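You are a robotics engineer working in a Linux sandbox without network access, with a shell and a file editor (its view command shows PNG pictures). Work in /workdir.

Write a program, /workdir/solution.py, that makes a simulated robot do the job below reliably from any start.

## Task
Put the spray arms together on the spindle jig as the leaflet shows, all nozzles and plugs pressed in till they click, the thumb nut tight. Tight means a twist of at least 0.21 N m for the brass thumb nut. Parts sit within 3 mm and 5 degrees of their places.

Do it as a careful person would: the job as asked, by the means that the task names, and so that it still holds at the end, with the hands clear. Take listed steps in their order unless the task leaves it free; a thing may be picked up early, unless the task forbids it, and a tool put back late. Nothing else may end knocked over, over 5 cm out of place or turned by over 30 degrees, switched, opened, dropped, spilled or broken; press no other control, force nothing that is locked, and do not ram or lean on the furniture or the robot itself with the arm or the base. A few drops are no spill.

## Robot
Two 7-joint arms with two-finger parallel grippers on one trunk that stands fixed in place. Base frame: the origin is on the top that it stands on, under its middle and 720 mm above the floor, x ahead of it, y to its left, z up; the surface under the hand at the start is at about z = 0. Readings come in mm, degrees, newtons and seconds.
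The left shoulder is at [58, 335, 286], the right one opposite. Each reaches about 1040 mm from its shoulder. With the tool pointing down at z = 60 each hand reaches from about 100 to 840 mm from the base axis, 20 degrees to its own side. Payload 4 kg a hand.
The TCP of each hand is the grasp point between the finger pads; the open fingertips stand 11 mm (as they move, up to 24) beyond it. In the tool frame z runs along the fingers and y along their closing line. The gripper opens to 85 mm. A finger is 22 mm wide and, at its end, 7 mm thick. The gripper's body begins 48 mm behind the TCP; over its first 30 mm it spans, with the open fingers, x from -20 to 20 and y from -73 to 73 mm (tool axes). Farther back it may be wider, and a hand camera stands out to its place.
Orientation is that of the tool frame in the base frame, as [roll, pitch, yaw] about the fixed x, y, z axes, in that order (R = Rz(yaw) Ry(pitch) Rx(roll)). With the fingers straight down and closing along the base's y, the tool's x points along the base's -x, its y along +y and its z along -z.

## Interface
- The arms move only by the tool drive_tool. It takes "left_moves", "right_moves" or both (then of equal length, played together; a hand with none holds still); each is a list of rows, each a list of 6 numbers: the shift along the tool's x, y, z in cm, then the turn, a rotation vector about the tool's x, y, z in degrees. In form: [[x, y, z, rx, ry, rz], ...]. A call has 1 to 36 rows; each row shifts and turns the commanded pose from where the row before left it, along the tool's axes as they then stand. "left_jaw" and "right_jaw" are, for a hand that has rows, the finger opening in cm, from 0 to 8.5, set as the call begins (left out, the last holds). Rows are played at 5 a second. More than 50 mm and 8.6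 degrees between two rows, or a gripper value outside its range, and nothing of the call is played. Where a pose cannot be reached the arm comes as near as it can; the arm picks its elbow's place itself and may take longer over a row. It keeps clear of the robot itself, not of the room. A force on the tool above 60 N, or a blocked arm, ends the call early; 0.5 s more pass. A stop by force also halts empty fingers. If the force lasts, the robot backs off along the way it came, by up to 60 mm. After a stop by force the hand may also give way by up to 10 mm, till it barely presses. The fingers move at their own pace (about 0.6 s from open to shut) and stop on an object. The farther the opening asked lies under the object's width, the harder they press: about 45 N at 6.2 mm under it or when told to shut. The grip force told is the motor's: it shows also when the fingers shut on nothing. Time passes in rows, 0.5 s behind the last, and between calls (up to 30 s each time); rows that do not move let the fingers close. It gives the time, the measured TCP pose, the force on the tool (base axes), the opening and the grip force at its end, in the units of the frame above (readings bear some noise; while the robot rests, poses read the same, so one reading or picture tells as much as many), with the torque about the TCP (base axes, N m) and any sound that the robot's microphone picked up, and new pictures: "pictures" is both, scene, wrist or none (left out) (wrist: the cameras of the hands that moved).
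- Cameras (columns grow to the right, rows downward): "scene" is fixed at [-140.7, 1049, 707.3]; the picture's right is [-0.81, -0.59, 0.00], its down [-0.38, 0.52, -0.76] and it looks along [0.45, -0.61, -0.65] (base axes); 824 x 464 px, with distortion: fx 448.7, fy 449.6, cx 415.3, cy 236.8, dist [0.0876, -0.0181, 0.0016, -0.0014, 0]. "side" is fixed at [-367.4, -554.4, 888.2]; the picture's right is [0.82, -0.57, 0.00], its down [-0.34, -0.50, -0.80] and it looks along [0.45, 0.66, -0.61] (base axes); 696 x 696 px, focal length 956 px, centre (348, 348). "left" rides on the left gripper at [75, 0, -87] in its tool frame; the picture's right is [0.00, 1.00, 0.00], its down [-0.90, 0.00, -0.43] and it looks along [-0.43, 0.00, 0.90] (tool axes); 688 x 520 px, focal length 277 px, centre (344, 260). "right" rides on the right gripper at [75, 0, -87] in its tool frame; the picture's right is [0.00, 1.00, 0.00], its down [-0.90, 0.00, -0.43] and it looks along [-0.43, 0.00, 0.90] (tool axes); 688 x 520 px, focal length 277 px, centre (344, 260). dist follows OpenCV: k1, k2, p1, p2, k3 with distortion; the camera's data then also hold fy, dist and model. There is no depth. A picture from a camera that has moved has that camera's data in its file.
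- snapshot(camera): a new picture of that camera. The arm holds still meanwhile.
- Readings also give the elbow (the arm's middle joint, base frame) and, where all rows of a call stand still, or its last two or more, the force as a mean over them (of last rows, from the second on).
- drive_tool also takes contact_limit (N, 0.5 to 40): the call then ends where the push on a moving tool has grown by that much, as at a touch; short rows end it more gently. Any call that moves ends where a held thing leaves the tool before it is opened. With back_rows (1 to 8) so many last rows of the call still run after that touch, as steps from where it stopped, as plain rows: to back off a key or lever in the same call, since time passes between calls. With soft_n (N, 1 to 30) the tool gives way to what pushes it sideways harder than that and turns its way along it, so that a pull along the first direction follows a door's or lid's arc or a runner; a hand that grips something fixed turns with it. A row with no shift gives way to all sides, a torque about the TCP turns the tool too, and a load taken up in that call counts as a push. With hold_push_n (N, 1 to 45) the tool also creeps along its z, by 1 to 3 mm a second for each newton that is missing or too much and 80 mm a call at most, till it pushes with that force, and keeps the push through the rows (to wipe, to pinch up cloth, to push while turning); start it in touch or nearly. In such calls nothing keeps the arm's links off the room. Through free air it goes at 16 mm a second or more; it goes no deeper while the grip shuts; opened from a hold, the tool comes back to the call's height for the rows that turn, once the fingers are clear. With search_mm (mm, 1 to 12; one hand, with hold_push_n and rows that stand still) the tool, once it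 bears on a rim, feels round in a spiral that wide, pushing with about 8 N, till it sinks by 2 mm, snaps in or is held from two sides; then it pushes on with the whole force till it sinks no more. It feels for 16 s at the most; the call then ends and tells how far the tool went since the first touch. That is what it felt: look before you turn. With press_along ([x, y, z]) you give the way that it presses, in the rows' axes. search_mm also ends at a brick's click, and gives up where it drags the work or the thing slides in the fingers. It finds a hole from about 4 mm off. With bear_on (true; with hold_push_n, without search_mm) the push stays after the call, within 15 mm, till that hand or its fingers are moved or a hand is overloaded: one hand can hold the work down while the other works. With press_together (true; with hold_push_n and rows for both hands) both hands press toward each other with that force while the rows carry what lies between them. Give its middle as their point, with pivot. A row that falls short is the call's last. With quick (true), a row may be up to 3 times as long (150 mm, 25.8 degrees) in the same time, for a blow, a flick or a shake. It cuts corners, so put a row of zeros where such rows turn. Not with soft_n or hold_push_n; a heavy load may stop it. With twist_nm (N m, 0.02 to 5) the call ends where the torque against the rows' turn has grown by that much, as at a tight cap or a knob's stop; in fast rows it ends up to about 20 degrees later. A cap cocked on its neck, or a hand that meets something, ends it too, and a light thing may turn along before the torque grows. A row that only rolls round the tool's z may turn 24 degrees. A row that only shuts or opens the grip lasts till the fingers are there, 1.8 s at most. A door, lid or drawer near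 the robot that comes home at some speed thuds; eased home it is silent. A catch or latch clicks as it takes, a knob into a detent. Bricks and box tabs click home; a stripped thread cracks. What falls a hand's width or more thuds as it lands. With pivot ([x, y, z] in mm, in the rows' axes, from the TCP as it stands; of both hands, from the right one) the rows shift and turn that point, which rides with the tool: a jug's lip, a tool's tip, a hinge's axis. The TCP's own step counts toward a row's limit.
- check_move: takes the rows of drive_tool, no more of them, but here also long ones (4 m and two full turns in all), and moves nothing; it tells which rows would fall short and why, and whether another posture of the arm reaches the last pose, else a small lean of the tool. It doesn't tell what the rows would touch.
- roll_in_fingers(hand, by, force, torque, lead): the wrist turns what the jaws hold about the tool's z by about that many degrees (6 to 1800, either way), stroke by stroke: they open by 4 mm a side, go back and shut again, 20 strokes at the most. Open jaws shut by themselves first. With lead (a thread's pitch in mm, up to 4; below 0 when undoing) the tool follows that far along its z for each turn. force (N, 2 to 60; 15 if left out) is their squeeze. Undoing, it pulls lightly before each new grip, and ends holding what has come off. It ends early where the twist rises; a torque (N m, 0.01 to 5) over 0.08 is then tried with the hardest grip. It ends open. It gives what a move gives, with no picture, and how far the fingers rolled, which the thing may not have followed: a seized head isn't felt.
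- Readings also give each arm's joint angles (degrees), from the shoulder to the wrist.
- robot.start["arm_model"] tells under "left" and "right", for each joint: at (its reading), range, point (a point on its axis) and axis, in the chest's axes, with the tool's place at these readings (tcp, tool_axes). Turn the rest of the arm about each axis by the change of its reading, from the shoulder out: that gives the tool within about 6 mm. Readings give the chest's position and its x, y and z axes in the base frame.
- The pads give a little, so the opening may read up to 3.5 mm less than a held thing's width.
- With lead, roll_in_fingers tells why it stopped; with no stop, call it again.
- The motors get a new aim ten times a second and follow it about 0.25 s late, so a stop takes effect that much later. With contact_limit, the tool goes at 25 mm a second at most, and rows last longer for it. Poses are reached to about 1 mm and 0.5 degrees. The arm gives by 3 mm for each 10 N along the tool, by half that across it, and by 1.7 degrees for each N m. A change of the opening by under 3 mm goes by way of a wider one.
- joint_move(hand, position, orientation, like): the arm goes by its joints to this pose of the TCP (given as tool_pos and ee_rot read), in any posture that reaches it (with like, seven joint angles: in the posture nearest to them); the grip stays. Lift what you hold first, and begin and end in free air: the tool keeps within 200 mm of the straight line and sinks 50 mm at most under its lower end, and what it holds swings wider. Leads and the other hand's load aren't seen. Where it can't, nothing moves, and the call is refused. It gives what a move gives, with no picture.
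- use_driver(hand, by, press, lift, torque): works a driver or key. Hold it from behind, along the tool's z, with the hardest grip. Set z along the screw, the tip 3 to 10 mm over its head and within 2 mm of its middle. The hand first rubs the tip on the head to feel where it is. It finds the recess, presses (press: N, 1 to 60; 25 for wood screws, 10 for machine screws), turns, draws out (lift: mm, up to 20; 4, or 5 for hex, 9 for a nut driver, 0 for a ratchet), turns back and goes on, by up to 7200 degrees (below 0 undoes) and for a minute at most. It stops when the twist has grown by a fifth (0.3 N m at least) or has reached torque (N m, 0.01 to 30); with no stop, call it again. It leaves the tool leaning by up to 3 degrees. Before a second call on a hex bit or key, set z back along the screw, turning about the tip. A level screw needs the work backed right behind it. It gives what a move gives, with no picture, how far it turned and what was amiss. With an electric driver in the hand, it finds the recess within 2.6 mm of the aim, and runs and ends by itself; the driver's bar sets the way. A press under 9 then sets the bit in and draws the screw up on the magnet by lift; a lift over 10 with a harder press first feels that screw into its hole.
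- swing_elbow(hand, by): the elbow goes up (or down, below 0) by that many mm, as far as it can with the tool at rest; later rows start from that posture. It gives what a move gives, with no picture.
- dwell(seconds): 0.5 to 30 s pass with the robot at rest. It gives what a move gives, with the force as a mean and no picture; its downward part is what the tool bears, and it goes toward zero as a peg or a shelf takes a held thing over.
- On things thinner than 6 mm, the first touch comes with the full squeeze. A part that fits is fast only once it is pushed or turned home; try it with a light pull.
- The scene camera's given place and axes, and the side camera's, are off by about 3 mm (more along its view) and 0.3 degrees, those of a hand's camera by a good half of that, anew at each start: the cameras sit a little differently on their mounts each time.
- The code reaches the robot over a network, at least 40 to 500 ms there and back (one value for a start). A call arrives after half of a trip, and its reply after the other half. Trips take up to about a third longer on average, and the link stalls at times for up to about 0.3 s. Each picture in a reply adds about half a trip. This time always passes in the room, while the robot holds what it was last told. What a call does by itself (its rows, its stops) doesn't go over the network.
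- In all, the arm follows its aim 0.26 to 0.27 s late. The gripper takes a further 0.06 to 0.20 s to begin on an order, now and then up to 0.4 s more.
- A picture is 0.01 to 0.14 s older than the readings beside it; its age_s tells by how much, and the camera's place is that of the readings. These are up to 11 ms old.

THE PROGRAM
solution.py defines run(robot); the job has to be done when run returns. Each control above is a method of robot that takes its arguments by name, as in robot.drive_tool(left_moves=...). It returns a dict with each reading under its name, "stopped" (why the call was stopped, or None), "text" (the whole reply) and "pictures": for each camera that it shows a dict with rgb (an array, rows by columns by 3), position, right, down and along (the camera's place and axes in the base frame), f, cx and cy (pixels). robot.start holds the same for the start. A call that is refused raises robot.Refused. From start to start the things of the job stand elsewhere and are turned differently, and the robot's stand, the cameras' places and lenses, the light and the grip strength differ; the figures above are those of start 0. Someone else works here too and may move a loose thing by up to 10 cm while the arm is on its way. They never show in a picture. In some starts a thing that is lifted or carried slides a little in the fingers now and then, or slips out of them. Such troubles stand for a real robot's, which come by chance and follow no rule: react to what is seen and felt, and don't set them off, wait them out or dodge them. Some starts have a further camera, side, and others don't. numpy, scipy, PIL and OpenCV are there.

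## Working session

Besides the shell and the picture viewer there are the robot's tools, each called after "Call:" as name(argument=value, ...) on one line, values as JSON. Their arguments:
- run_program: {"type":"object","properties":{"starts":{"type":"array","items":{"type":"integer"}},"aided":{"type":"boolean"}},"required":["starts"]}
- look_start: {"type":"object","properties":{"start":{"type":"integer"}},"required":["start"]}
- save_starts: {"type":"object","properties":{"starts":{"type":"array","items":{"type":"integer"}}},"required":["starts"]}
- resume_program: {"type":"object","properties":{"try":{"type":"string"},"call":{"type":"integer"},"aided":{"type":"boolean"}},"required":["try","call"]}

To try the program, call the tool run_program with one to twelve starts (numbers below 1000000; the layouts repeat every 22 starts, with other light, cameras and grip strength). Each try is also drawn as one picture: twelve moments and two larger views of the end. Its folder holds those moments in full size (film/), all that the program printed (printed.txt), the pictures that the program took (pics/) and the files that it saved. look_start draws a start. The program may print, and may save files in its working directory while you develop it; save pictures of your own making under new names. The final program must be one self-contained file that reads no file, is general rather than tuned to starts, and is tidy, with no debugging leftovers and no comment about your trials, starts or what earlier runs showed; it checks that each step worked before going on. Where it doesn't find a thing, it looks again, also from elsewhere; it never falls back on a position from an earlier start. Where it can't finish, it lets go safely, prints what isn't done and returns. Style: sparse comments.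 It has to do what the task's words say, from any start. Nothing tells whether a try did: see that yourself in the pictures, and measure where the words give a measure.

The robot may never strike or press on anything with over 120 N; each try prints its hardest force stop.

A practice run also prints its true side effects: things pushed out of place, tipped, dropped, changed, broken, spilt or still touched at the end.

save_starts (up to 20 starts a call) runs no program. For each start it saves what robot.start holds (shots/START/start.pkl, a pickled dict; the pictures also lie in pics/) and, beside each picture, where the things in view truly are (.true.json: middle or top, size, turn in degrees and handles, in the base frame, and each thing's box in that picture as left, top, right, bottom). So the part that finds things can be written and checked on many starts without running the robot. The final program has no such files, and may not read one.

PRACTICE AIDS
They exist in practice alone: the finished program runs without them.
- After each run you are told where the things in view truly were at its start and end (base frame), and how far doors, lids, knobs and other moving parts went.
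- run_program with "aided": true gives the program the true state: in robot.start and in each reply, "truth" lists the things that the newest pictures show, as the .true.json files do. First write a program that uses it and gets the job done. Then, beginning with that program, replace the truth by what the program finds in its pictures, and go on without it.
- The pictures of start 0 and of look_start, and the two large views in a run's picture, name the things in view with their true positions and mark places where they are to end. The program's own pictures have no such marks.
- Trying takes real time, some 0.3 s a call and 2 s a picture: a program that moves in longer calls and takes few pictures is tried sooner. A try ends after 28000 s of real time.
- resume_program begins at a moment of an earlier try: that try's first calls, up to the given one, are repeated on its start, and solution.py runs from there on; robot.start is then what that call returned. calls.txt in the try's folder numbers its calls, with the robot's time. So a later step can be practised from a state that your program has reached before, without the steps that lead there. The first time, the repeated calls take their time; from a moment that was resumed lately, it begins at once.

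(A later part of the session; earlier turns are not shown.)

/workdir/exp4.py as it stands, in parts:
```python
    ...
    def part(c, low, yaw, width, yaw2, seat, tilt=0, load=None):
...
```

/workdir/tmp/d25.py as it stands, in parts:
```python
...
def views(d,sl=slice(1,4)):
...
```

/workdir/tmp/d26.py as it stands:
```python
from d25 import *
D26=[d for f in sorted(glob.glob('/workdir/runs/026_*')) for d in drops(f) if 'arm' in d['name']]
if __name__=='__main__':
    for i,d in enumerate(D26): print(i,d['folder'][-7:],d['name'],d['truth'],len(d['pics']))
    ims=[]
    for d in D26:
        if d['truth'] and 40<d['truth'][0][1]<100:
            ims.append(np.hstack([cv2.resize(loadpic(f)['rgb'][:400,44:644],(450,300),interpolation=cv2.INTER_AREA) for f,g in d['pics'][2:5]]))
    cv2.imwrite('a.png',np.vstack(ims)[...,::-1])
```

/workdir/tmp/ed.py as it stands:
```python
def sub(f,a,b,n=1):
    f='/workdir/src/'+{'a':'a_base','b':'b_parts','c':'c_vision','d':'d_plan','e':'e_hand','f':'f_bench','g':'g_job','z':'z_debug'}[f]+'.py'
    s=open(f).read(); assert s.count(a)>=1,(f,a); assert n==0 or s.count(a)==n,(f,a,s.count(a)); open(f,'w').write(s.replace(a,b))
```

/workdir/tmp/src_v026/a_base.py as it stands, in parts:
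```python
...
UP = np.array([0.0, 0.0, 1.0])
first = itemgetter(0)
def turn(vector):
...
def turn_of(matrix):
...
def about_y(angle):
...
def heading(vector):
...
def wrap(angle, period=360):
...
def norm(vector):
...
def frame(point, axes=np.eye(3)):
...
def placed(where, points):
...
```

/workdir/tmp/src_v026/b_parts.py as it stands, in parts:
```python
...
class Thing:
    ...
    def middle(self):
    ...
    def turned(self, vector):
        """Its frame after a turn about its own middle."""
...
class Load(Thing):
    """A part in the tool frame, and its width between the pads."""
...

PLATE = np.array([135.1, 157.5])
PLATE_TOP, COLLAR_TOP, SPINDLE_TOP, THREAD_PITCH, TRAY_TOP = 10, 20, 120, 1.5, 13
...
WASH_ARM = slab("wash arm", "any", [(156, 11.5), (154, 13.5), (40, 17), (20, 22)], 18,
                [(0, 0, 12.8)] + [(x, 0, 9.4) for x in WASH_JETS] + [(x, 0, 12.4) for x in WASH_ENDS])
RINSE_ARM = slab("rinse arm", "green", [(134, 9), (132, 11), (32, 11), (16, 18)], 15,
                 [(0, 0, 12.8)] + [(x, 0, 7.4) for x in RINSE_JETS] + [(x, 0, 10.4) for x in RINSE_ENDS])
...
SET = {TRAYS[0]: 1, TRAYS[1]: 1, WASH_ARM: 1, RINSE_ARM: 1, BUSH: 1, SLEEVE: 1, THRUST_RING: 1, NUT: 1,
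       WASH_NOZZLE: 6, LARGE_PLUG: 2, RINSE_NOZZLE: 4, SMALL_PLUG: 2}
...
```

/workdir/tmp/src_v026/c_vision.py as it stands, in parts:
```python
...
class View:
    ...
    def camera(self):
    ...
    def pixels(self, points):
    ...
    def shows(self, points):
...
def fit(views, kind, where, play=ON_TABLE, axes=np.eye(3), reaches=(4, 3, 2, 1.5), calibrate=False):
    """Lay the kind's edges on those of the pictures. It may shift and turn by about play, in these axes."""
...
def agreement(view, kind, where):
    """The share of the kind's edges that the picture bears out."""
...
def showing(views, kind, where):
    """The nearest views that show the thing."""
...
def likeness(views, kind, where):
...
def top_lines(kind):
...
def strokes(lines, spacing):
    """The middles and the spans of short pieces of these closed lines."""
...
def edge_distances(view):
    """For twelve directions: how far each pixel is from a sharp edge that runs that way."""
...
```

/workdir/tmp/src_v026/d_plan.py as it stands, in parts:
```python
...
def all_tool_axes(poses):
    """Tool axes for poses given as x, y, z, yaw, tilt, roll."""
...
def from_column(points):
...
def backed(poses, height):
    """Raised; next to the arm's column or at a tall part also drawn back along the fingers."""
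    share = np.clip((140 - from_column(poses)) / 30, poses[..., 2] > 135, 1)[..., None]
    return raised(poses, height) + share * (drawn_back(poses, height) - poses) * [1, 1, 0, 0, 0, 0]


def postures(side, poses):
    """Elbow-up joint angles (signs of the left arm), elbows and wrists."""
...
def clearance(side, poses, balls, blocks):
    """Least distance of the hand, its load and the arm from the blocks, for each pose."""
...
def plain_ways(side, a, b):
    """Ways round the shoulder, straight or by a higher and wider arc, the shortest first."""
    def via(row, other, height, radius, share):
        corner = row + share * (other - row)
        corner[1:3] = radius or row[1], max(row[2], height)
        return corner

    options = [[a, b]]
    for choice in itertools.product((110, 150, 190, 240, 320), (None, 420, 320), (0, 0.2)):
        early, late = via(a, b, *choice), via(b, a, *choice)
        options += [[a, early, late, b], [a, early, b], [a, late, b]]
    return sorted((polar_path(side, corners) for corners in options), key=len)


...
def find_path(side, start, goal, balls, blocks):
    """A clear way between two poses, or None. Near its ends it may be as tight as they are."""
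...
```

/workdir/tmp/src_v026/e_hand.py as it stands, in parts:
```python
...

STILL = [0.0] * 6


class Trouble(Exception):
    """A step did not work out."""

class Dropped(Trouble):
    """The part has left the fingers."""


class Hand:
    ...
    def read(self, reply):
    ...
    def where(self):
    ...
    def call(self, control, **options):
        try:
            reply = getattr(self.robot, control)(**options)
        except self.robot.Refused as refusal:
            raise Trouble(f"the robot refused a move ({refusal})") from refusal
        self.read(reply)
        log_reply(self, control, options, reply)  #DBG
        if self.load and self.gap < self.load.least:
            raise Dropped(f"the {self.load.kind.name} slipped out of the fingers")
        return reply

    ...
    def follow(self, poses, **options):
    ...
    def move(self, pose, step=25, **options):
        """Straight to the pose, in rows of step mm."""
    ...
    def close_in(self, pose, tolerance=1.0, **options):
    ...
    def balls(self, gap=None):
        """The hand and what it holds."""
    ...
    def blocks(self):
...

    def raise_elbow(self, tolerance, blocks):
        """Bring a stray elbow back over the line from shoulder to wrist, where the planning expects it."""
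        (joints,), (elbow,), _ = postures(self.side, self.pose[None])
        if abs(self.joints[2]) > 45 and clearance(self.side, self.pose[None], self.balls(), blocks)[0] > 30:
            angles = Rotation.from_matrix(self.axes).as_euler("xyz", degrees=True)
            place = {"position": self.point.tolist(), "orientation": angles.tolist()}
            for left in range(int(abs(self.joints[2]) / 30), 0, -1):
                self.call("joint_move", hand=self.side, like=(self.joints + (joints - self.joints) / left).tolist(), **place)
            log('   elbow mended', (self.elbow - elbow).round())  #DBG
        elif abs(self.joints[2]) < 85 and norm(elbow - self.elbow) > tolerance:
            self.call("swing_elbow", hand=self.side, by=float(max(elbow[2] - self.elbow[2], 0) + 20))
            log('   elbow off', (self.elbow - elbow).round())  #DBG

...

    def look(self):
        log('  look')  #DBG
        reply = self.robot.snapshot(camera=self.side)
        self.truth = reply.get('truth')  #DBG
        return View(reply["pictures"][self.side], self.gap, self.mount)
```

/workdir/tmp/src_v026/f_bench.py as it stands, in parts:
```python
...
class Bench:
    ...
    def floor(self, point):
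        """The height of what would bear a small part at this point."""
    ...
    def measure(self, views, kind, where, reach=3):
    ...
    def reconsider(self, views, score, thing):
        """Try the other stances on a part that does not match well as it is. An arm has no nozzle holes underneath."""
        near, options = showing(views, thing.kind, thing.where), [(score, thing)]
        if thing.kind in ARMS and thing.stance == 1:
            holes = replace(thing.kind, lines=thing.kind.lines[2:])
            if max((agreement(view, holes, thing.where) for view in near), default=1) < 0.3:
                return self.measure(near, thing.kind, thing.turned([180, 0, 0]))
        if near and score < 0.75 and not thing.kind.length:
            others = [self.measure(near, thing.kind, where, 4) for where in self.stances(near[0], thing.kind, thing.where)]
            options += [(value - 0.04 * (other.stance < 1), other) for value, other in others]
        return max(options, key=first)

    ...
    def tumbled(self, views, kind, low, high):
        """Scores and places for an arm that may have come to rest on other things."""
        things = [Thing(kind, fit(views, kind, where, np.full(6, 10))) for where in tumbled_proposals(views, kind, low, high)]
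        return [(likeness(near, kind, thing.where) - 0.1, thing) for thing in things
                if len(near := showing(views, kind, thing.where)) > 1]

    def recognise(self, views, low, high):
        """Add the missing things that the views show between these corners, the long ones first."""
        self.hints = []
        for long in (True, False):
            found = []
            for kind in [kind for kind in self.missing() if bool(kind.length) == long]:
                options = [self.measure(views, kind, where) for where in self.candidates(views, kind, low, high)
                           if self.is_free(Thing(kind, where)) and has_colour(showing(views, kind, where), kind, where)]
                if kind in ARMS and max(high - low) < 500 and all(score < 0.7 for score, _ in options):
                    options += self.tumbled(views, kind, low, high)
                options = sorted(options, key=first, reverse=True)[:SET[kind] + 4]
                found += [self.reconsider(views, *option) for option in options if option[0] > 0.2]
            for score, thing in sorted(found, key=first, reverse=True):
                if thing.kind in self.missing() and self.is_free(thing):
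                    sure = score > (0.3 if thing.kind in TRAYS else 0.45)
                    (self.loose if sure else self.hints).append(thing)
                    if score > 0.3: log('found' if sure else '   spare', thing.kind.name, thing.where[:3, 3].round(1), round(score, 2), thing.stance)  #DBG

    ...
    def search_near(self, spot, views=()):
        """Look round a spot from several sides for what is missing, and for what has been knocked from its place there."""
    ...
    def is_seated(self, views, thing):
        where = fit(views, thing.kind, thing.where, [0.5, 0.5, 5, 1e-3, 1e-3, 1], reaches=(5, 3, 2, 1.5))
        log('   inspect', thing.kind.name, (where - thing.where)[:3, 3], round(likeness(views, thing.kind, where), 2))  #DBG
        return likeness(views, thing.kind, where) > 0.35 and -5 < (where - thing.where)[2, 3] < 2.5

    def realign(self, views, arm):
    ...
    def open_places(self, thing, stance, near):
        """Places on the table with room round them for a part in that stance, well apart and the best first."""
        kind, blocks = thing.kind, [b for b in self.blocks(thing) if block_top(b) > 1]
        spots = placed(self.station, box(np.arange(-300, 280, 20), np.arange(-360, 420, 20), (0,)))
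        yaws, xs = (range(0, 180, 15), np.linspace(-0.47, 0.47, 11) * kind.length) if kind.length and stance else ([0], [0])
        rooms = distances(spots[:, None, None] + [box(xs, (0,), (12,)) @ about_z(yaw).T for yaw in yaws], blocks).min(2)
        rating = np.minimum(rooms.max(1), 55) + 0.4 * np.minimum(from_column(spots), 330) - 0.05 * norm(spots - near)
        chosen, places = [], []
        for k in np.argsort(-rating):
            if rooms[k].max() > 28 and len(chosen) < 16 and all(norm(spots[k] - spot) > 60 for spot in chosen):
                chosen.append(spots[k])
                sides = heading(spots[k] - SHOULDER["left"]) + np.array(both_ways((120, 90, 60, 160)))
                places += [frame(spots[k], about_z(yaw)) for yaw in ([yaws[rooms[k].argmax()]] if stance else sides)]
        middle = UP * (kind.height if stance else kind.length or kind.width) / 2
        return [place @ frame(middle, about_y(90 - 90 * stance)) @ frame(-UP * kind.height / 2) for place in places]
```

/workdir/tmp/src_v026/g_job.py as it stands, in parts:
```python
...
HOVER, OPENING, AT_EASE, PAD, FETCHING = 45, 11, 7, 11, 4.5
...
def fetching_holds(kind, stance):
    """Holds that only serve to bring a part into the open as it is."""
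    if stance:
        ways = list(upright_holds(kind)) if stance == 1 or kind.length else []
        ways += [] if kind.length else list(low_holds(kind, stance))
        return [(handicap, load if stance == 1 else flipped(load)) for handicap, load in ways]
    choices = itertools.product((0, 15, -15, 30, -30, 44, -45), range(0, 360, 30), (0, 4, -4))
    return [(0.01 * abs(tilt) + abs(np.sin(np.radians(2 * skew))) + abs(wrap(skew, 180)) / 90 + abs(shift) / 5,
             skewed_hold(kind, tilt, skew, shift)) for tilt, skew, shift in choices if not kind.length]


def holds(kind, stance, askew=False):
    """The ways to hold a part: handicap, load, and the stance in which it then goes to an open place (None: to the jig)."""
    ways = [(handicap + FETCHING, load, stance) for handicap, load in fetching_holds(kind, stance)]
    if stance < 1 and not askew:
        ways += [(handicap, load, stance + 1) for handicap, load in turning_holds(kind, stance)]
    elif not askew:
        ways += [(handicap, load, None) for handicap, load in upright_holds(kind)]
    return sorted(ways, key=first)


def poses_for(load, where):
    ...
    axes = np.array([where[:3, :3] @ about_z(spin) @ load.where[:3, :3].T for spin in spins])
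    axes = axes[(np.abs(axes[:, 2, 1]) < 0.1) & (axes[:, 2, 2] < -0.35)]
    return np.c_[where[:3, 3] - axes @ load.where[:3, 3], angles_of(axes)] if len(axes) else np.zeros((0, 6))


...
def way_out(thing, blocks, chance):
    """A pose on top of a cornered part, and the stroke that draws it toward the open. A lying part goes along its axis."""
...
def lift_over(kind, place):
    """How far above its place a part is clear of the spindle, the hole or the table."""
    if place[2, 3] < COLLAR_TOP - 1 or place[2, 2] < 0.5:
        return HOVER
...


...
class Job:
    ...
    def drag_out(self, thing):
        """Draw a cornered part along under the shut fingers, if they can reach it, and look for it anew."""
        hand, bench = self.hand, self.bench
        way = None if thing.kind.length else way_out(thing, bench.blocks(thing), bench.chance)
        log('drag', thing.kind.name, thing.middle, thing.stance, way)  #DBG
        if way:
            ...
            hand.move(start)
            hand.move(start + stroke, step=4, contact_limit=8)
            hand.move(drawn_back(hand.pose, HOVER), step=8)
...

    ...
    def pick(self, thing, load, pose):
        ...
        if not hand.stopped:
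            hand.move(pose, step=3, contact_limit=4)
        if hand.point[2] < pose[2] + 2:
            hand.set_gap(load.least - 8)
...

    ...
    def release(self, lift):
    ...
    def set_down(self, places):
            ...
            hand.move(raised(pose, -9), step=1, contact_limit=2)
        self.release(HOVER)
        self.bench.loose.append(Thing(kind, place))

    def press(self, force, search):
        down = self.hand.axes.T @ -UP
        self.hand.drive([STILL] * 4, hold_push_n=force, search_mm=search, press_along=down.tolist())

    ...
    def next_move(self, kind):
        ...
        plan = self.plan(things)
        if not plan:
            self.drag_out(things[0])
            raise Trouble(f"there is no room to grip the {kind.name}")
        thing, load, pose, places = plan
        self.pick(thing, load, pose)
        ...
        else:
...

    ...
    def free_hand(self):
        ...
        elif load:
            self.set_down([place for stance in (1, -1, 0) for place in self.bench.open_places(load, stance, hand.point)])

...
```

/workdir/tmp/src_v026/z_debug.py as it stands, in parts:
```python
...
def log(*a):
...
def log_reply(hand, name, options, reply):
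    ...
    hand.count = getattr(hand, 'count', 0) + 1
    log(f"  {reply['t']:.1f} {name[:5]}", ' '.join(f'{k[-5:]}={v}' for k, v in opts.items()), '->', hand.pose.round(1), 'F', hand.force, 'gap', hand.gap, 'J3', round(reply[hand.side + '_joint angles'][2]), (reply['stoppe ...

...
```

```bash
cd /workdir/tmp; cat > e1.py <<'E'
from ed import sub
sub('b','''    @property
    def stance(self):
        """1 upright, -1 upside down, 0 lying (an arm: on its end)."""
        return round(self.where[2, 2])
''','''    @property
    def stance(self):
        """1 upright, -1 upside down, 0 lying (an arm: on its end or its edge)."""
        return round(self.where[2, 2] / 1.42 * 1.0) if False else round(self.where[2, 2])
''') if False else None
sub('b','''    @property
    def askew(self):
        """An arm that does not lie flat on the table."""
        return self.kind in ARMS and self.stance != 0 and self.middle[2] > self.kind.height / 2 + 2.5
''','''    @property
    def on_edge(self):
        return self.kind in ARMS and abs(self.where[2, 1]) > 0.7

    @property
    def askew(self):
        """An arm that neither lies flat on the table nor stands on its end."""
        return self.kind in ARMS and abs(self.where[2, 0]) < 0.7 and self.middle[2] > self.kind.height / 2 + 2.5
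''')
sub('b','''        return self.turned([-wrap(heading(self.where[2, 2:0:-1]), 180) * abs(self.stance), 0, 0])''',
'''        return self.turned([-wrap(heading(self.where[2, 2:0:-1]), 90) * self.askew, 0, 0])''')
sub('b','''def both_ways(spans):''','''def flank(kind):
    """The rim of a flat thing's side face."""
    half = kind.lines[0][:len(kind.lines[0]) // 2]
    return np.r_[half, half[::-1] * [1, 1, 0]]


def both_ways(spans):''')
sub('c','''    eye = placed(np.linalg.inv(where), view.camera[:3, 3])[2]
    lines = kind.lines if eye > kind.height else list(kind.underside) if eye < 0 else []
    for number, corners in enumerate(kind.solids[::1 if eye > kind.stem else -1] + lines):''',
'''    _, side, eye = placed(np.linalg.inv(where), view.camera[:3, 3])
    lines = kind.lines if eye > kind.height else list(kind.underside) if eye < 0 else []
    if Thing(kind, where).on_edge:
        lines = lines + [flank(kind) * [1, np.sign(side), 1]]
    for number, corners in enumerate(kind.solids[::1 if eye > kind.stem else -1] + lines):''')
sub('c','''def tumbled_proposals(views, kind, low, high):
    """Where a flat thing may lie at any height and lean: poses drawn by lot, the best of them refined in rounds."""''',
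'''def tumbled_proposals(views, kind, low, high, roll):
    """Where an arm may lie at any height and lean, near that roll: poses drawn by lot, the best refined in rounds."""''')
sub('c','''    points, sides = strokes([kind.lines[0]] + [line[::8] for line in kind.lines[1:]], 16)
    ends = np.stack([points, points + sides / 4]) - kind.height * UP
''','''    points, sides = strokes([flank(kind)] if roll else [kind.lines[0]] + [line[::8] for line in kind.lines[1:]], 16)
    half = UP * kind.height / 2
    ends = np.stack([points, points + sides / 4]) - half
''')
sub('c','''    least, most = np.array([[*low, kind.height - 2, -10, -30, -40], [*high, 110, 190, 30, 40]])
    poses = chance.triangular(least, [*(low + high) / 2, kind.height, 90, 0, 0], most, (60000, 6))''',
'''    least, most = np.array([[*low, half[2] - 2, -10, -30, roll - 45], [*high, 100, 190, 30, roll + 45]])
    poses = chance.triangular(least, [*(low + high) / 2, kind.height, 90, 0, roll], most, (60000, 6))''')
sub('c','''    return [frame(pose[:3], Rotation.from_euler("ZYX", pose[3:], degrees=True).as_matrix()) @ frame(-kind.height * UP)
            for pose in best]''','''    return [frame(pose[:3], Rotation.from_euler("ZYX", pose[3:], degrees=True).as_matrix()) @ frame(-half) for pose in best]''')
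E
python e1.py; cat > t9.py <<'E'
from d26 import *
import d25,vt
ARMS=(WASH_ARM,RINSE_ARM)
def bored(vs,kind,where,lines):
    k=replace(kind,lines=lines,underside=())
    out=[]
    for v in vs:
        e=placed(np.linalg.inv(where),v.camera[:3,3]);s=(e[2]-kind.height)/norm(e)
        if s>0.25: out.append(agreement(v,k,where))
    return max(out,default=-1)
res=[]
for d in (D26+d25.ARMS)[int(sys.argv[1])::2]:
    kind=WASH_ARM if 'wash' in d['name'] else RINSE_ARM
    if not d['truth'] or len(d['pics'])<5: continue
    vs=views(d,slice(0,6) if '026' in d['folder'] else slice(1,4));c=d['at'][:2];T=np.array(d['truth'][0][0])
    rows=[]
    for roll in (0,90):
        for w in tumbled_proposals(vs,kind,c-210,c+210,roll):
            t=Thing(kind,fit(vs,kind,w,np.full(6,10)));near=showing(vs,kind,t.where)
            if len(near)<2: continue
            o=t.turned([180,0,0])
            rows.append((norm(t.middle-T),max(likeness(near,kind,t.where),likeness(near,kind,o)),roll,max(bored(near,kind,x,kind.lines[1:2]) for x in (t.where,o)),bored(near,kind,t.where,kind.lines[2:]),bored(near,kind,o,kind.lines[2:]),t.where))
    good=max([r for r in rows if r[0]<5],key=lambda r:r[1],default=None);bad=max([r for r in rows if r[0]>=5],key=lambda r:r[1]+r[3],default=None)
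    f=lambda r: '-' if r is None else f'd{r[0]:.0f} s{r[1]:.2f} r{r[2]} hub{r[3]:.2f} holes{r[4]:.2f}/{r[5]:.2f}'
    print(d['folder'][-11:].replace('start',''),d['name'][:4],d['truth'][0][1],'GOOD',f(good),' BAD',f(bad),flush=True)
E
python t9.py 0 > t9_0.txt 2>&1 & python t9.py 1 > t9_1.txt 2>&1; wait; cat t9_0.txt t9_1.txt | sort
```

```text
/025_1 rins 0 GOOD d1 s0.84 r0 hub0.96 holes0.83/-1.00  BAD d148 s0.00 r90 hub0.44 holes-1.00/0.13
/025_1 wash 0 GOOD d1 s0.85 r0 hub0.98 holes0.74/-1.00  BAD d37 s0.36 r90 hub0.68 holes-1.00/0.24
/025_4 rins 8 GOOD d1 s0.77 r0 hub0.93 holes0.77/-1.00  BAD d10 s0.37 r90 hub0.36 holes-1.00/0.18
/025_5 wash 14 GOOD d0 s0.76 r0 hub0.97 holes0.92/-1.00  BAD d20 s0.42 r90 hub0.31 holes-1.00/0.18
/025_7 wash 22 GOOD d1 s0.89 r0 hub0.97 holes0.93/-1.00  BAD d7 s0.52 r90 hub0.80 holes-1.00/0.46
/026_1 wash 166 GOOD -  BAD d7 s0.36 r90 hub0.38 holes0.00/-1.00
/026_3 wash 159 GOOD d1 s0.84 r90 hub0.91 holes-1.00/0.03  BAD d8 s0.39 r90 hub0.38 holes-1.00/0.01
/026_4 rins 44 GOOD d1 s0.68 r0 hub0.98 holes0.92/-1.00  BAD d127 s0.00 r90 hub0.37 holes-1.00/0.24
/026_4 wash 0 GOOD d0 s0.76 r0 hub0.92 holes0.88/-1.00  BAD d226 s0.39 r90 hub0.18 holes-1.00/0.08
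/026_5 wash 16 GOOD d1 s0.83 r0 hub0.94 holes0.88/-1.00  BAD d23 s0.39 r90 hub0.69 holes-1.00/0.46
/026_7 wash 87 GOOD d1 s0.85 r90 hub0.98 holes0.94/0.15  BAD d7 s0.71 r90 hub0.49 holes0.26/0.16
/026_8 wash 156 GOOD -  BAD d223 s0.24 r90 hub0.33 holes-1.00/0.34
/026_9 rins 0 GOOD d1 s0.91 r0 hub0.96 holes0.95/-1.00  BAD d198 s0.00 r90 hub0.71 holes-1.00/0.34
/026_9 wash 0 GOOD d1 s0.81 r0 hub0.96 holes0.94/-1.00  BAD d13 s0.40 r90 hub0.41 holes-1.00/0.32
025_12 wash 154 GOOD -  BAD d7 s0.50 r90 hub0.44 holes-1.00/0.02
025_13 wash 22 GOOD -  BAD d6 s0.53 r90 hub0.21 holes-1.00/0.33
025_16 wash 0 GOOD d1 s0.87 r0 hub0.98 holes0.90/-1.00  BAD d13 s0.39 r90 hub0.67 holes-1.00/0.21
025_21 wash 180 GOOD -  BAD d9 s0.60 r90 hub0.44 holes0.09/-1.00
026_12 wash 0 GOOD d1 s0.77 r0 hub0.79 holes0.89/-1.00  BAD d12 s0.36 r90 hub0.23 holes0.12/-1.00
026_13 rins 0 GOOD d1 s0.79 r0 hub0.81 holes0.94/-1.00  BAD d189 s0.00 r90 hub0.42 holes-1.00/0.29
026_13 wash 10 GOOD d0 s0.76 r0 hub0.94 holes0.92/-1.00  BAD d15 s0.41 r90 hub0.87 holes-1.00/0.20
026_16 wash 90 GOOD d1 s0.80 r90 hub0.82 holes-1.00/0.81  BAD d10 s0.73 r90 hub0.29 holes-1.00/0.13
026_17 wash 90 GOOD d0 s0.79 r90 hub0.96 holes0.95/0.05  BAD d203 s0.28 r0 hub0.34 holes-1.00/0.13
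026_21 rins 0 GOOD d1 s0.84 r0 hub0.86 holes0.99/-1.00  BAD d178 s0.00 r90 hub0.51 holes-1.00/0.35
```

```bash
cd /workdir/tmp; cat > t10.py <<'E'
from d26 import *
import d25,vt
ARMS=(WASH_ARM,RINSE_ARM)
def search(views, kind, low, high, mode, seed):
    chance, fields = np.random.default_rng(seed), [edge_distances(view) for view in views]
    half = UP * kind.height / 2
    rims = [kind.lines[0], kind.lines[1][::8]] + ([line[::8] for line in kind.lines[2:]] if mode==2 else [])
    points, sides = strokes(rims, 20)
    rim = np.arange(len(points)) < len(strokes(rims[:1], 20)[0])
    points, sides, rim = np.r_[points - half, (points - half) * [1, 1, -1]], np.r_[sides, sides], np.r_[rim, rim]
    ends = np.stack([points, points + sides / 4])
    def rate(poses, tolerance):
        axes = Rotation.from_euler("ZYX", poses[:, 3:], degrees=True).as_matrix()
        spots, total = poses[:, None, None, :3] + ends @ axes[:, None].transpose(0, 1, 3, 2), 0
        for view, field in zip(views, fields):
            eye = (view.camera[:3, 3] - poses[:, None, :3]) @ axes
            facing = (eye - points) * points > 0
            seen = facing[..., 2] | facing[..., 1] & rim
            uv = view.pixels(spots)
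            k = np.rint(heading((uv[:, 1] - uv[:, 0]).T).T / 15).astype(int) % 12
            column, row = np.clip(np.rint(uv[:, 0]).astype(int), 0, np.array(field.shape[:0:-1]) - 1).transpose(2, 0, 1)
            along, across = (np.maximum(1 - field[j, row, column] / tolerance, 0) for j in (k, k - 6))
            total += (np.where(view.shows(spots[:, 0]), along - 0.5 * across, 0.15)*seen).sum(1)/np.maximum(seen.sum(1),1)
        return total
    least, most = np.array([[*low, half[2] - 2, -10, -30, -100], [*high, 100, 190, 30, 100]])
    poses = chance.triangular(least, [*(low + high) / 2, kind.height, 90, 0, 0], most, (60000, 6))
    poses[:, 3] = chance.uniform(0, 180, len(poses))
    for tolerance, kept in ((16, 1500), (11, 600), (8, 250), (6, 100), (4, 50), (3, 30), (2.5, 20), (2, 12)):
        poses = poses[np.argsort(-np.concatenate([rate(part, tolerance) for part in np.array_split(poses, 20)]))]
        cells = np.floor(poses[:, :5] / (tolerance * np.array([3, 3, 4, 1, 2])))
        best = poses[np.sort(np.unique(cells, axis=0, return_index=True)[1])[:kept]]
        steps = chance.normal(size=(8000 // kept, kept, 6)) * tolerance * [0.7, 0.7, 1, 0.3, 0.6, 5]
        poses = np.vstack([best, *(best + steps * chance.uniform(0, 1.5, (len(steps), kept, 1)))]).clip(least, most)
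    return [frame(pose[:3], Rotation.from_euler("ZYX", pose[3:], degrees=True).as_matrix()) @ frame(-half) for pose in best]
if __name__=='__main__':
  for d in (D26+d25.ARMS)[int(sys.argv[1])::2]:
    kind=WASH_ARM if 'wash' in d['name'] else RINSE_ARM
    if not d['truth'] or len(d['pics'])<5 or d['truth'][0][1]==0: continue
    vs=views(d,slice(0,6) if '026' in d['folder'] else slice(1,4));c=d['at'][:2];T=np.array(d['truth'][0][0])
    out=[];t0=time.time()
    for mode in (1,2):
      for seed in (0,1):
        ts=[Thing(kind,fit(vs,kind,w,np.full(6,10))) for w in search(vs,kind,c-210,c+210,mode,seed)]
        out.append(f'{min(norm(t.middle-T) for t in ts):.0f}({sum(norm(t.middle-T)<4 for t in ts)})')
    print(d['folder'][-11:].replace('start',''),d['name'][:4],d['truth'][0][1],*out,round((time.time()-t0)/4),flush=True)
E
timeout 560 python t10.py 0 > t9_0.txt 2>&1 & timeout 560 python t10.py 1 > t9_1.txt 2>&1; wait; cat t9_0.txt t9_1.txt | sort
```

```text
/026_1 wash 166 0(12) 0(12) 0(12) 0(12) 19
/026_3 wash 159 1(12) 1(12) 1(8) 68(0) 30
/026_4 rins 44 1(12) 1(12) 140(0) 145(0) 24
/026_5 wash 16 1(12) 1(10) 1(12) 41(0) 30
/026_8 wash 156 1(12) 186(0) 198(0) 192(0) 27
025_13 wash 22 0(11) 0(12) 0(12) 0(9) 14
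025_21 wash 180 0(12) 0(9) 0(11) 0(4) 19
026_13 wash 10 0(10) 0(12) 0(12) 0(12) 19
026_16 wash 90 1(8) 1(1) 1(5) 0(12) 28
026_17 wash 90 0(8) 0(12) 0(12) 0(12) 28
```

```bash
cd /workdir/tmp; cat > e2.py <<'E'
from ed import sub
import re
# ---- parts
sub('b','''        """1 upright, -1 upside down, 0 lying (an arm: on its end)."""
        return round(self.where[2, 2])

    @property
    def on_edge(self):
        return self.kind in ARMS and abs(self.where[2, 1]) > 0.7
''','''        """1 upright, -1 upside down, 0 lying (an arm: on its end), or ON_EDGE."""
        return ON_EDGE if self.kind in ARMS and abs(self.where[2, 1]) > 0.7 else round(self.where[2, 2])
''')
sub('b','''self.kind in ARMS and abs(self.where[2, 0]) < 0.7 and self.middle''','''self.kind in ARMS and self.stance != 0 and self.middle''')
sub('b','''PLATE = np.array([135.1, 157.5])''','''ON_EDGE = 2
PLATE = np.array([135.1, 157.5])''')
# ---- vision
sub('c','if Thing(kind, where).on_edge:','if Thing(kind, where).stance == ON_EDGE:')
s=open('/workdir/src/c_vision.py').read()
s=s[:s.index('def tumbled_proposals')]+'''def tumbled_proposals(views, kind, low, high, chance):
    """Where an arm may lie at any height and lean: poses drawn by lot, the best of them refined in rounds."""
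    fields, half = [edge_distances(view) for view in views], UP * kind.height / 2
    points, sides = strokes([kind.lines[0], kind.lines[1][::8]], 20)
    points, sides = np.r_[points - half, points - 3 * half], np.r_[sides, sides]
    ends, on_rim = np.stack([points, points + sides / 4]), norm(points[:, :2]) > 10

    def rate(poses, tolerance):
        axes = Rotation.from_euler("ZYX", poses[:, 3:], degrees=True).as_matrix()
        spots, total = poses[:, None, None, :3] + ends @ axes[:, None].transpose(0, 1, 3, 2), 0
        for view, field in zip(views, fields):
            facing = ((view.camera[:3, 3] - poses[:, None, :3]) @ axes - points) * points > 0
            seen, uv = facing[..., 2] | facing[..., 1] & on_rim, view.pixels(spots)
            k = np.rint(heading((uv[:, 1] - uv[:, 0]).T).T / 15).astype(int) % 12
            column, row = np.clip(np.rint(uv[:, 0]).astype(int), 0, np.array(field.shape[:0:-1]) - 1).transpose(2, 0, 1)
            along, across = (np.maximum(1 - field[j, row, column] / tolerance, 0) for j in (k, k - 6))
            total += (np.where(view.shows(spots[:, 0]), along - 0.5 * across, 0.15) * seen).sum(1) / seen.sum(1).clip(1)
        return total

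    least, most = np.array([[*low, half[2] - 2, -10, -30, -100], [*high, 100, 190, 30, 100]])
    poses = chance.triangular(least, [*(low + high) / 2, kind.height, 90, 0, 0], most, (60000, 6))
    poses[:, 3] = chance.uniform(0, 180, len(poses))
    for tolerance, kept in ((16, 1500), (11, 600), (8, 250), (6, 100), (4, 50), (3, 30), (2.5, 20), (2, 12)):
        poses = poses[np.argsort(-np.concatenate([rate(part, tolerance) for part in np.array_split(poses, 40)]))]
        cells = np.floor(poses[:, :5] / (tolerance * np.array([3, 3, 4, 1, 2])))
        best = poses[np.sort(np.unique(cells, axis=0, return_index=True)[1])[:kept]]
        steps = chance.normal(size=(8000 // kept, kept, 6)) * tolerance * [0.7, 0.7, 1, 0.3, 0.6, 5]
        poses = np.vstack([best, *(best + steps * chance.uniform(0, 1.5, (len(steps), kept, 1)))]).clip(least, most)
    return [frame(pose[:3], Rotation.from_euler("ZYX", pose[3:], degrees=True).as_matrix()) @ frame(-half) for pose in best]


def right_face(views, arm):
    """Score and place of an arm, judged also by its hub and by the nozzle holes that only its top face has."""
    def holes(where, lines):
        eyes = [placed(np.linalg.inv(where), view.camera[:3, 3]) for view in views]
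        return [agreement(view, replace(arm.kind, lines=lines), where) for view, eye in zip(views, eyes)
                if eye[2] - arm.kind.height > 0.25 * norm(eye)]

    faces = arm.where, arm.turned([180, 0, 0])
    hub = max((share for face in faces for share in holes(face, arm.kind.lines[1:2])), default=1)
    where = max(faces, key=lambda face: max(holes(face, arm.kind.lines[2:]), default=0.4 * hub))
    return min(likeness(views, arm.kind, where), hub), Thing(arm.kind, where)
'''
s=s.replace("points - half, points - 3 * half]","points - half, (points - half) * [1, 1, -1]]")
open('/workdir/src/c_vision.py','w').write(s)
# ---- bench
sub('f','''        """Try the other stances on a part that does not match well as it is. An arm has no nozzle holes underneath."""
        near, options = showing(views, thing.kind, thing.where), [(score, thing)]
        if thing.kind in ARMS and thing.stance == 1:
            holes = replace(thing.kind, lines=thing.kind.lines[2:])
            if max((agreement(view, holes, thing.where) for view in near), default=1) < 0.3:
                return self.measure(near, thing.kind, thing.turned([180, 0, 0]))
''','''        """Try the other stances on an arm, and on a small part that does not match well as it is."""
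        near, options = showing(views, thing.kind, thing.where), [(score, thing)]
        if thing.kind in ARMS and thing.stance:
            return right_face(near, thing)
''')
sub('f','''        things = [Thing(kind, fit(views, kind, where, np.full(6, 10))) for where in tumbled_proposals(views, kind, low, high)]
        return [(likeness(near, kind, thing.where) - 0.1, thing) for thing in things
                if len(near := showing(views, kind, thing.where)) > 1]
''','''        places = [fit(views, kind, where, np.full(6, 10)) for where in tumbled_proposals(views, kind, low, high, self.chance)]
        options = [right_face(near, Thing(kind, where)) for where in places if len(near := showing(views, kind, where)) > 1]
        return [(score - 0.1, thing) for score, thing in options]
''')
sub('f','''                if kind in ARMS and max(high - low) < 500 and all(score < 0.7 for score, _ in options):
                    options += self.tumbled(views, kind, low, high)
                options = sorted(options, key=first, reverse=True)[:SET[kind] + 4]
                found += [self.reconsider(views, *option) for option in options if option[0] > 0.2]
''','''                options = sorted(options, key=first, reverse=True)[:SET[kind] + 4]
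                options = [self.reconsider(views, *option) for option in options if option[0] > 0.2]
                if kind in ARMS and max(high - low) < 500 and all(score < 0.7 for score, _ in options):
                    options += self.tumbled(views, kind, low, high)
                found += options
''')
sub('f','''        log('   inspect', thing.kind.name, (where - thing.where)[:3, 3], round(likeness(views, thing.kind, where), 2))  #DBG
        return likeness(views, thing.kind, where) > 0.35 and -5 < (where - thing.where)[2, 3] < 2.5
''','''        top = replace(thing.kind, solids=[], lines=top_lines(thing.kind))
        log('   inspect', thing.kind.name, (where - thing.where)[:3, 3], round(likeness(views, thing.kind, where), 2), [round(agreement(view, top, where), 2) for view in views])  #DBG
        return (likeness(views, thing.kind, where) > 0.35 and -5 < (where - thing.where)[2, 3] < 2.5
                and max(agreement(view, top, where) for view in views) > 0.33)
''')
sub('f','''        """Places on the table with room round them for a part in that stance, well apart and the best first."""''',
'''        """Places on the table with room round them for a part in that stance, well apart and the best first.

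        An arm is set on its edge at a lean, from which it falls on its underside.
        """''')
sub('f','''        middle = UP * (kind.height if stance else kind.length or kind.width) / 2
        return [place @ frame(middle, about_y(90 - 90 * stance)) @ frame(-UP * kind.height / 2) for place in places]
''','''        lie = frame(0 * UP, turn([50, 0, 0]) if stance == ON_EDGE else about_y(90 - 90 * stance)) @ frame(-UP * kind.height / 2)
        lowest = placed(lie, np.vstack(kind.solids or [kind.lines[0], kind.underside[0]]))[:, 2].min()
        return [place @ frame(-UP * lowest) @ lie for place in places]
''')
# ---- plan
sub('d','''    """Raised; next to the arm's column or at a tall part also drawn back along the fingers."""
    share = np.clip((140 - from_column(poses)) / 30, poses[..., 2] > 135, 1)[..., None]''',
'''    """Raised; next to the arm's column and at a tall or leaning part also drawn back along the fingers."""
    share = np.clip((140 - from_column(poses)) / 30, (poses[..., 2] > 135) | (np.abs(poses[..., 5]) > 20), 1)[..., None]''')
sub('d','(110, 150, 190, 240, 320), (None','(110, 150, 190, 240, 320, 400), (None')
# ---- hand
sub('e','''class Dropped(Trouble):
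    """The part has left the fingers."""
''','''class Refusal(Trouble):
    """The robot did not take a call."""
''')
sub('e','raise Trouble(f"the robot refused','raise Refusal(f"the robot refused')
sub('e','raise Dropped(','raise Trouble(')
sub('e','''STILL = [0.0] * 6
''','''STILL = [0.0] * 6
HIGH_UP = np.array([400, 300, 380, -90, -10.0, 0])
''')
s=open('/workdir/src/e_hand.py').read()
i,j=s.index('    def raise_elbow'),s.index('    def look(self)')
s=s[:i]+'''    @property
    def wrist_flipped(self):
        return self.joints[5] < 0

    def take_posture(self, steps):
        """Go by the joints to the posture that the planning expects for this pose."""
        joints = postures(self.side, self.pose[None])[0][0]
        angles = Rotation.from_matrix(self.axes).as_euler("xyz", degrees=True)
        place = {"position": self.point.tolist(), "orientation": angles.tolist()}
        with suppress(Refusal):
            for left in range(steps, 0, -1):
                self.call("joint_move", hand=self.side, like=(self.joints + (joints - self.joints) / left).tolist(), **place)

    def raise_elbow(self, tolerance, blocks):
        """Bring a stray elbow back over the line from shoulder to wrist."""
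        room = clearance(self.side, self.pose[None], self.balls(), blocks)[0]
        if abs(self.joints[2]) > 45 and room > 30 and not self.wrist_flipped:
            self.take_posture(int(abs(self.joints[2]) / 30))
        elbow = postures(self.side, self.pose[None])[1][0]
        if abs(self.joints[2]) < 85 and norm(elbow - self.elbow) > tolerance:
            self.call("swing_elbow", hand=self.side, by=float(max(elbow[2] - self.elbow[2], 0) + 20))

    def go_along(self, path, blocks, gap):
        """Follow the path in stretches, minding the elbow; tells whether the hand kept to it."""
        for start, end in itertools.pairwise(np.linspace(0, len(path) - 1, len(path) // 16 + 2, dtype=int)):
            self.follow(path[start:end + 1], gap=gap)
            if self.stopped:
                raise Trouble("the hand met something on its way")
            there = norm(path[end, :3] - self.point) < 10 and norm(turn_of(all_tool_axes(path[end]).T @ self.axes)) < 3
            if self.side == "left":
                self.raise_elbow(90 if there else 30, blocks)
            if not there:
                return False
        return True

    def travel(self, goal, blocks, gap=None):
        if self.wrist_flipped and goal is not HIGH_UP:
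            self.travel(HIGH_UP, blocks)
            self.take_posture(1)
        for _ in range(4):
            path = find_path(self.side, self.pose, goal, self.balls(gap), blocks)
            if path is None:
                raise Trouble("there is no clear way for the hand")
            if self.go_along(path, blocks, gap):
                return
        raise Trouble("the hand does not get to its place")

'''+s[j:]
open('/workdir/src/e_hand.py','w').write(s)
sub('z',"""'J3', round(reply[hand.side + '_joint angles'][2]),""","""'J3', round(hand.joints[2]), f'J6 {hand.joints[5]:.0f}' * int(hand.joints[5] < 22),""")
# ---- job
sub('g','''    ways = [(handicap + FETCHING, load, stance) for handicap, load in fetching_holds(kind, stance)]
    if stance < 1 and not askew:''','''    ways = [(handicap + FETCHING, load, stance) for handicap, load in fetching_holds(kind, stance)]
    if stance < 1 and not askew:''')
sub('g','''    """Holds that only serve to bring a part into the open as it is."""
    if stance:''','''    """Holds that only serve to bring a part into the open as it is."""
    if stance == ON_EDGE:
        return [(handicap, Load(kind, load.turned([roll, 0, 0]), kind.height))
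                for handicap, load in upright_holds(kind) for roll in (90, -90)]
    if stance:''')
sub('g','''    elif not askew:
        ways += [(handicap, load, None)''','''    elif stance == 1 and not askew:
        ways += [(handicap, load, None)''')
sub('g','''axes = axes[(np.abs(axes[:, 2, 1]) < 0.1) &''','''axes = axes[(np.abs(axes[:, 2, 1]) < 0.1 + abs(where[2, 1])) &''')
sub('g','''    if place[2, 3] < COLLAR_TOP - 1 or place[2, 2] < 0.5:''','''    if place[2, 3] < COLLAR_TOP - 1 or place[2, 2] < 0.9:''')
sub('g','''        way = None if thing.kind.length else way_out(thing, bench.blocks(thing), bench.chance)
''','''        way = way_out(thing, bench.blocks(thing), bench.chance)
''')
sub('g','''            hand.move(start + stroke, step=4, contact_limit=8)''','''            hand.move(start + stroke, step=4, contact_limit=15)''')
sub('g','''        if not plan:
            self.drag_out(things[0])
''','''        if not plan:
            if kind not in ARMS:
                self.drag_out(things[0])
''')
sub('g','''            hand.move(pose, step=3, contact_limit=4)
        if hand.point[2] < pose[2] + 2:''','''            hand.close_in(pose, 1.9, step=3, contact_limit=4)
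        if hand.point[2] < pose[2] + 2:''')
sub('g','''        self.release(HOVER)
        self.bench.loose.append(Thing(kind, place))
''','''        self.release(HOVER)
        if (part := Thing(kind, place)).stance == ON_EDGE:
            self.bench.search_near(part.middle)
        else:
            self.bench.loose.append(part)
''')
sub('g','for stance in (1, -1, 0) for place','for stance in (1, -1, ON_EDGE, 0) for place')
E
python e2.py; python --version; cd ..; ./build.sh; grep -n "itertools.pairwise" -r src | wc -l
```

```text
Python 3.13.15
1683 solution.py
1
```

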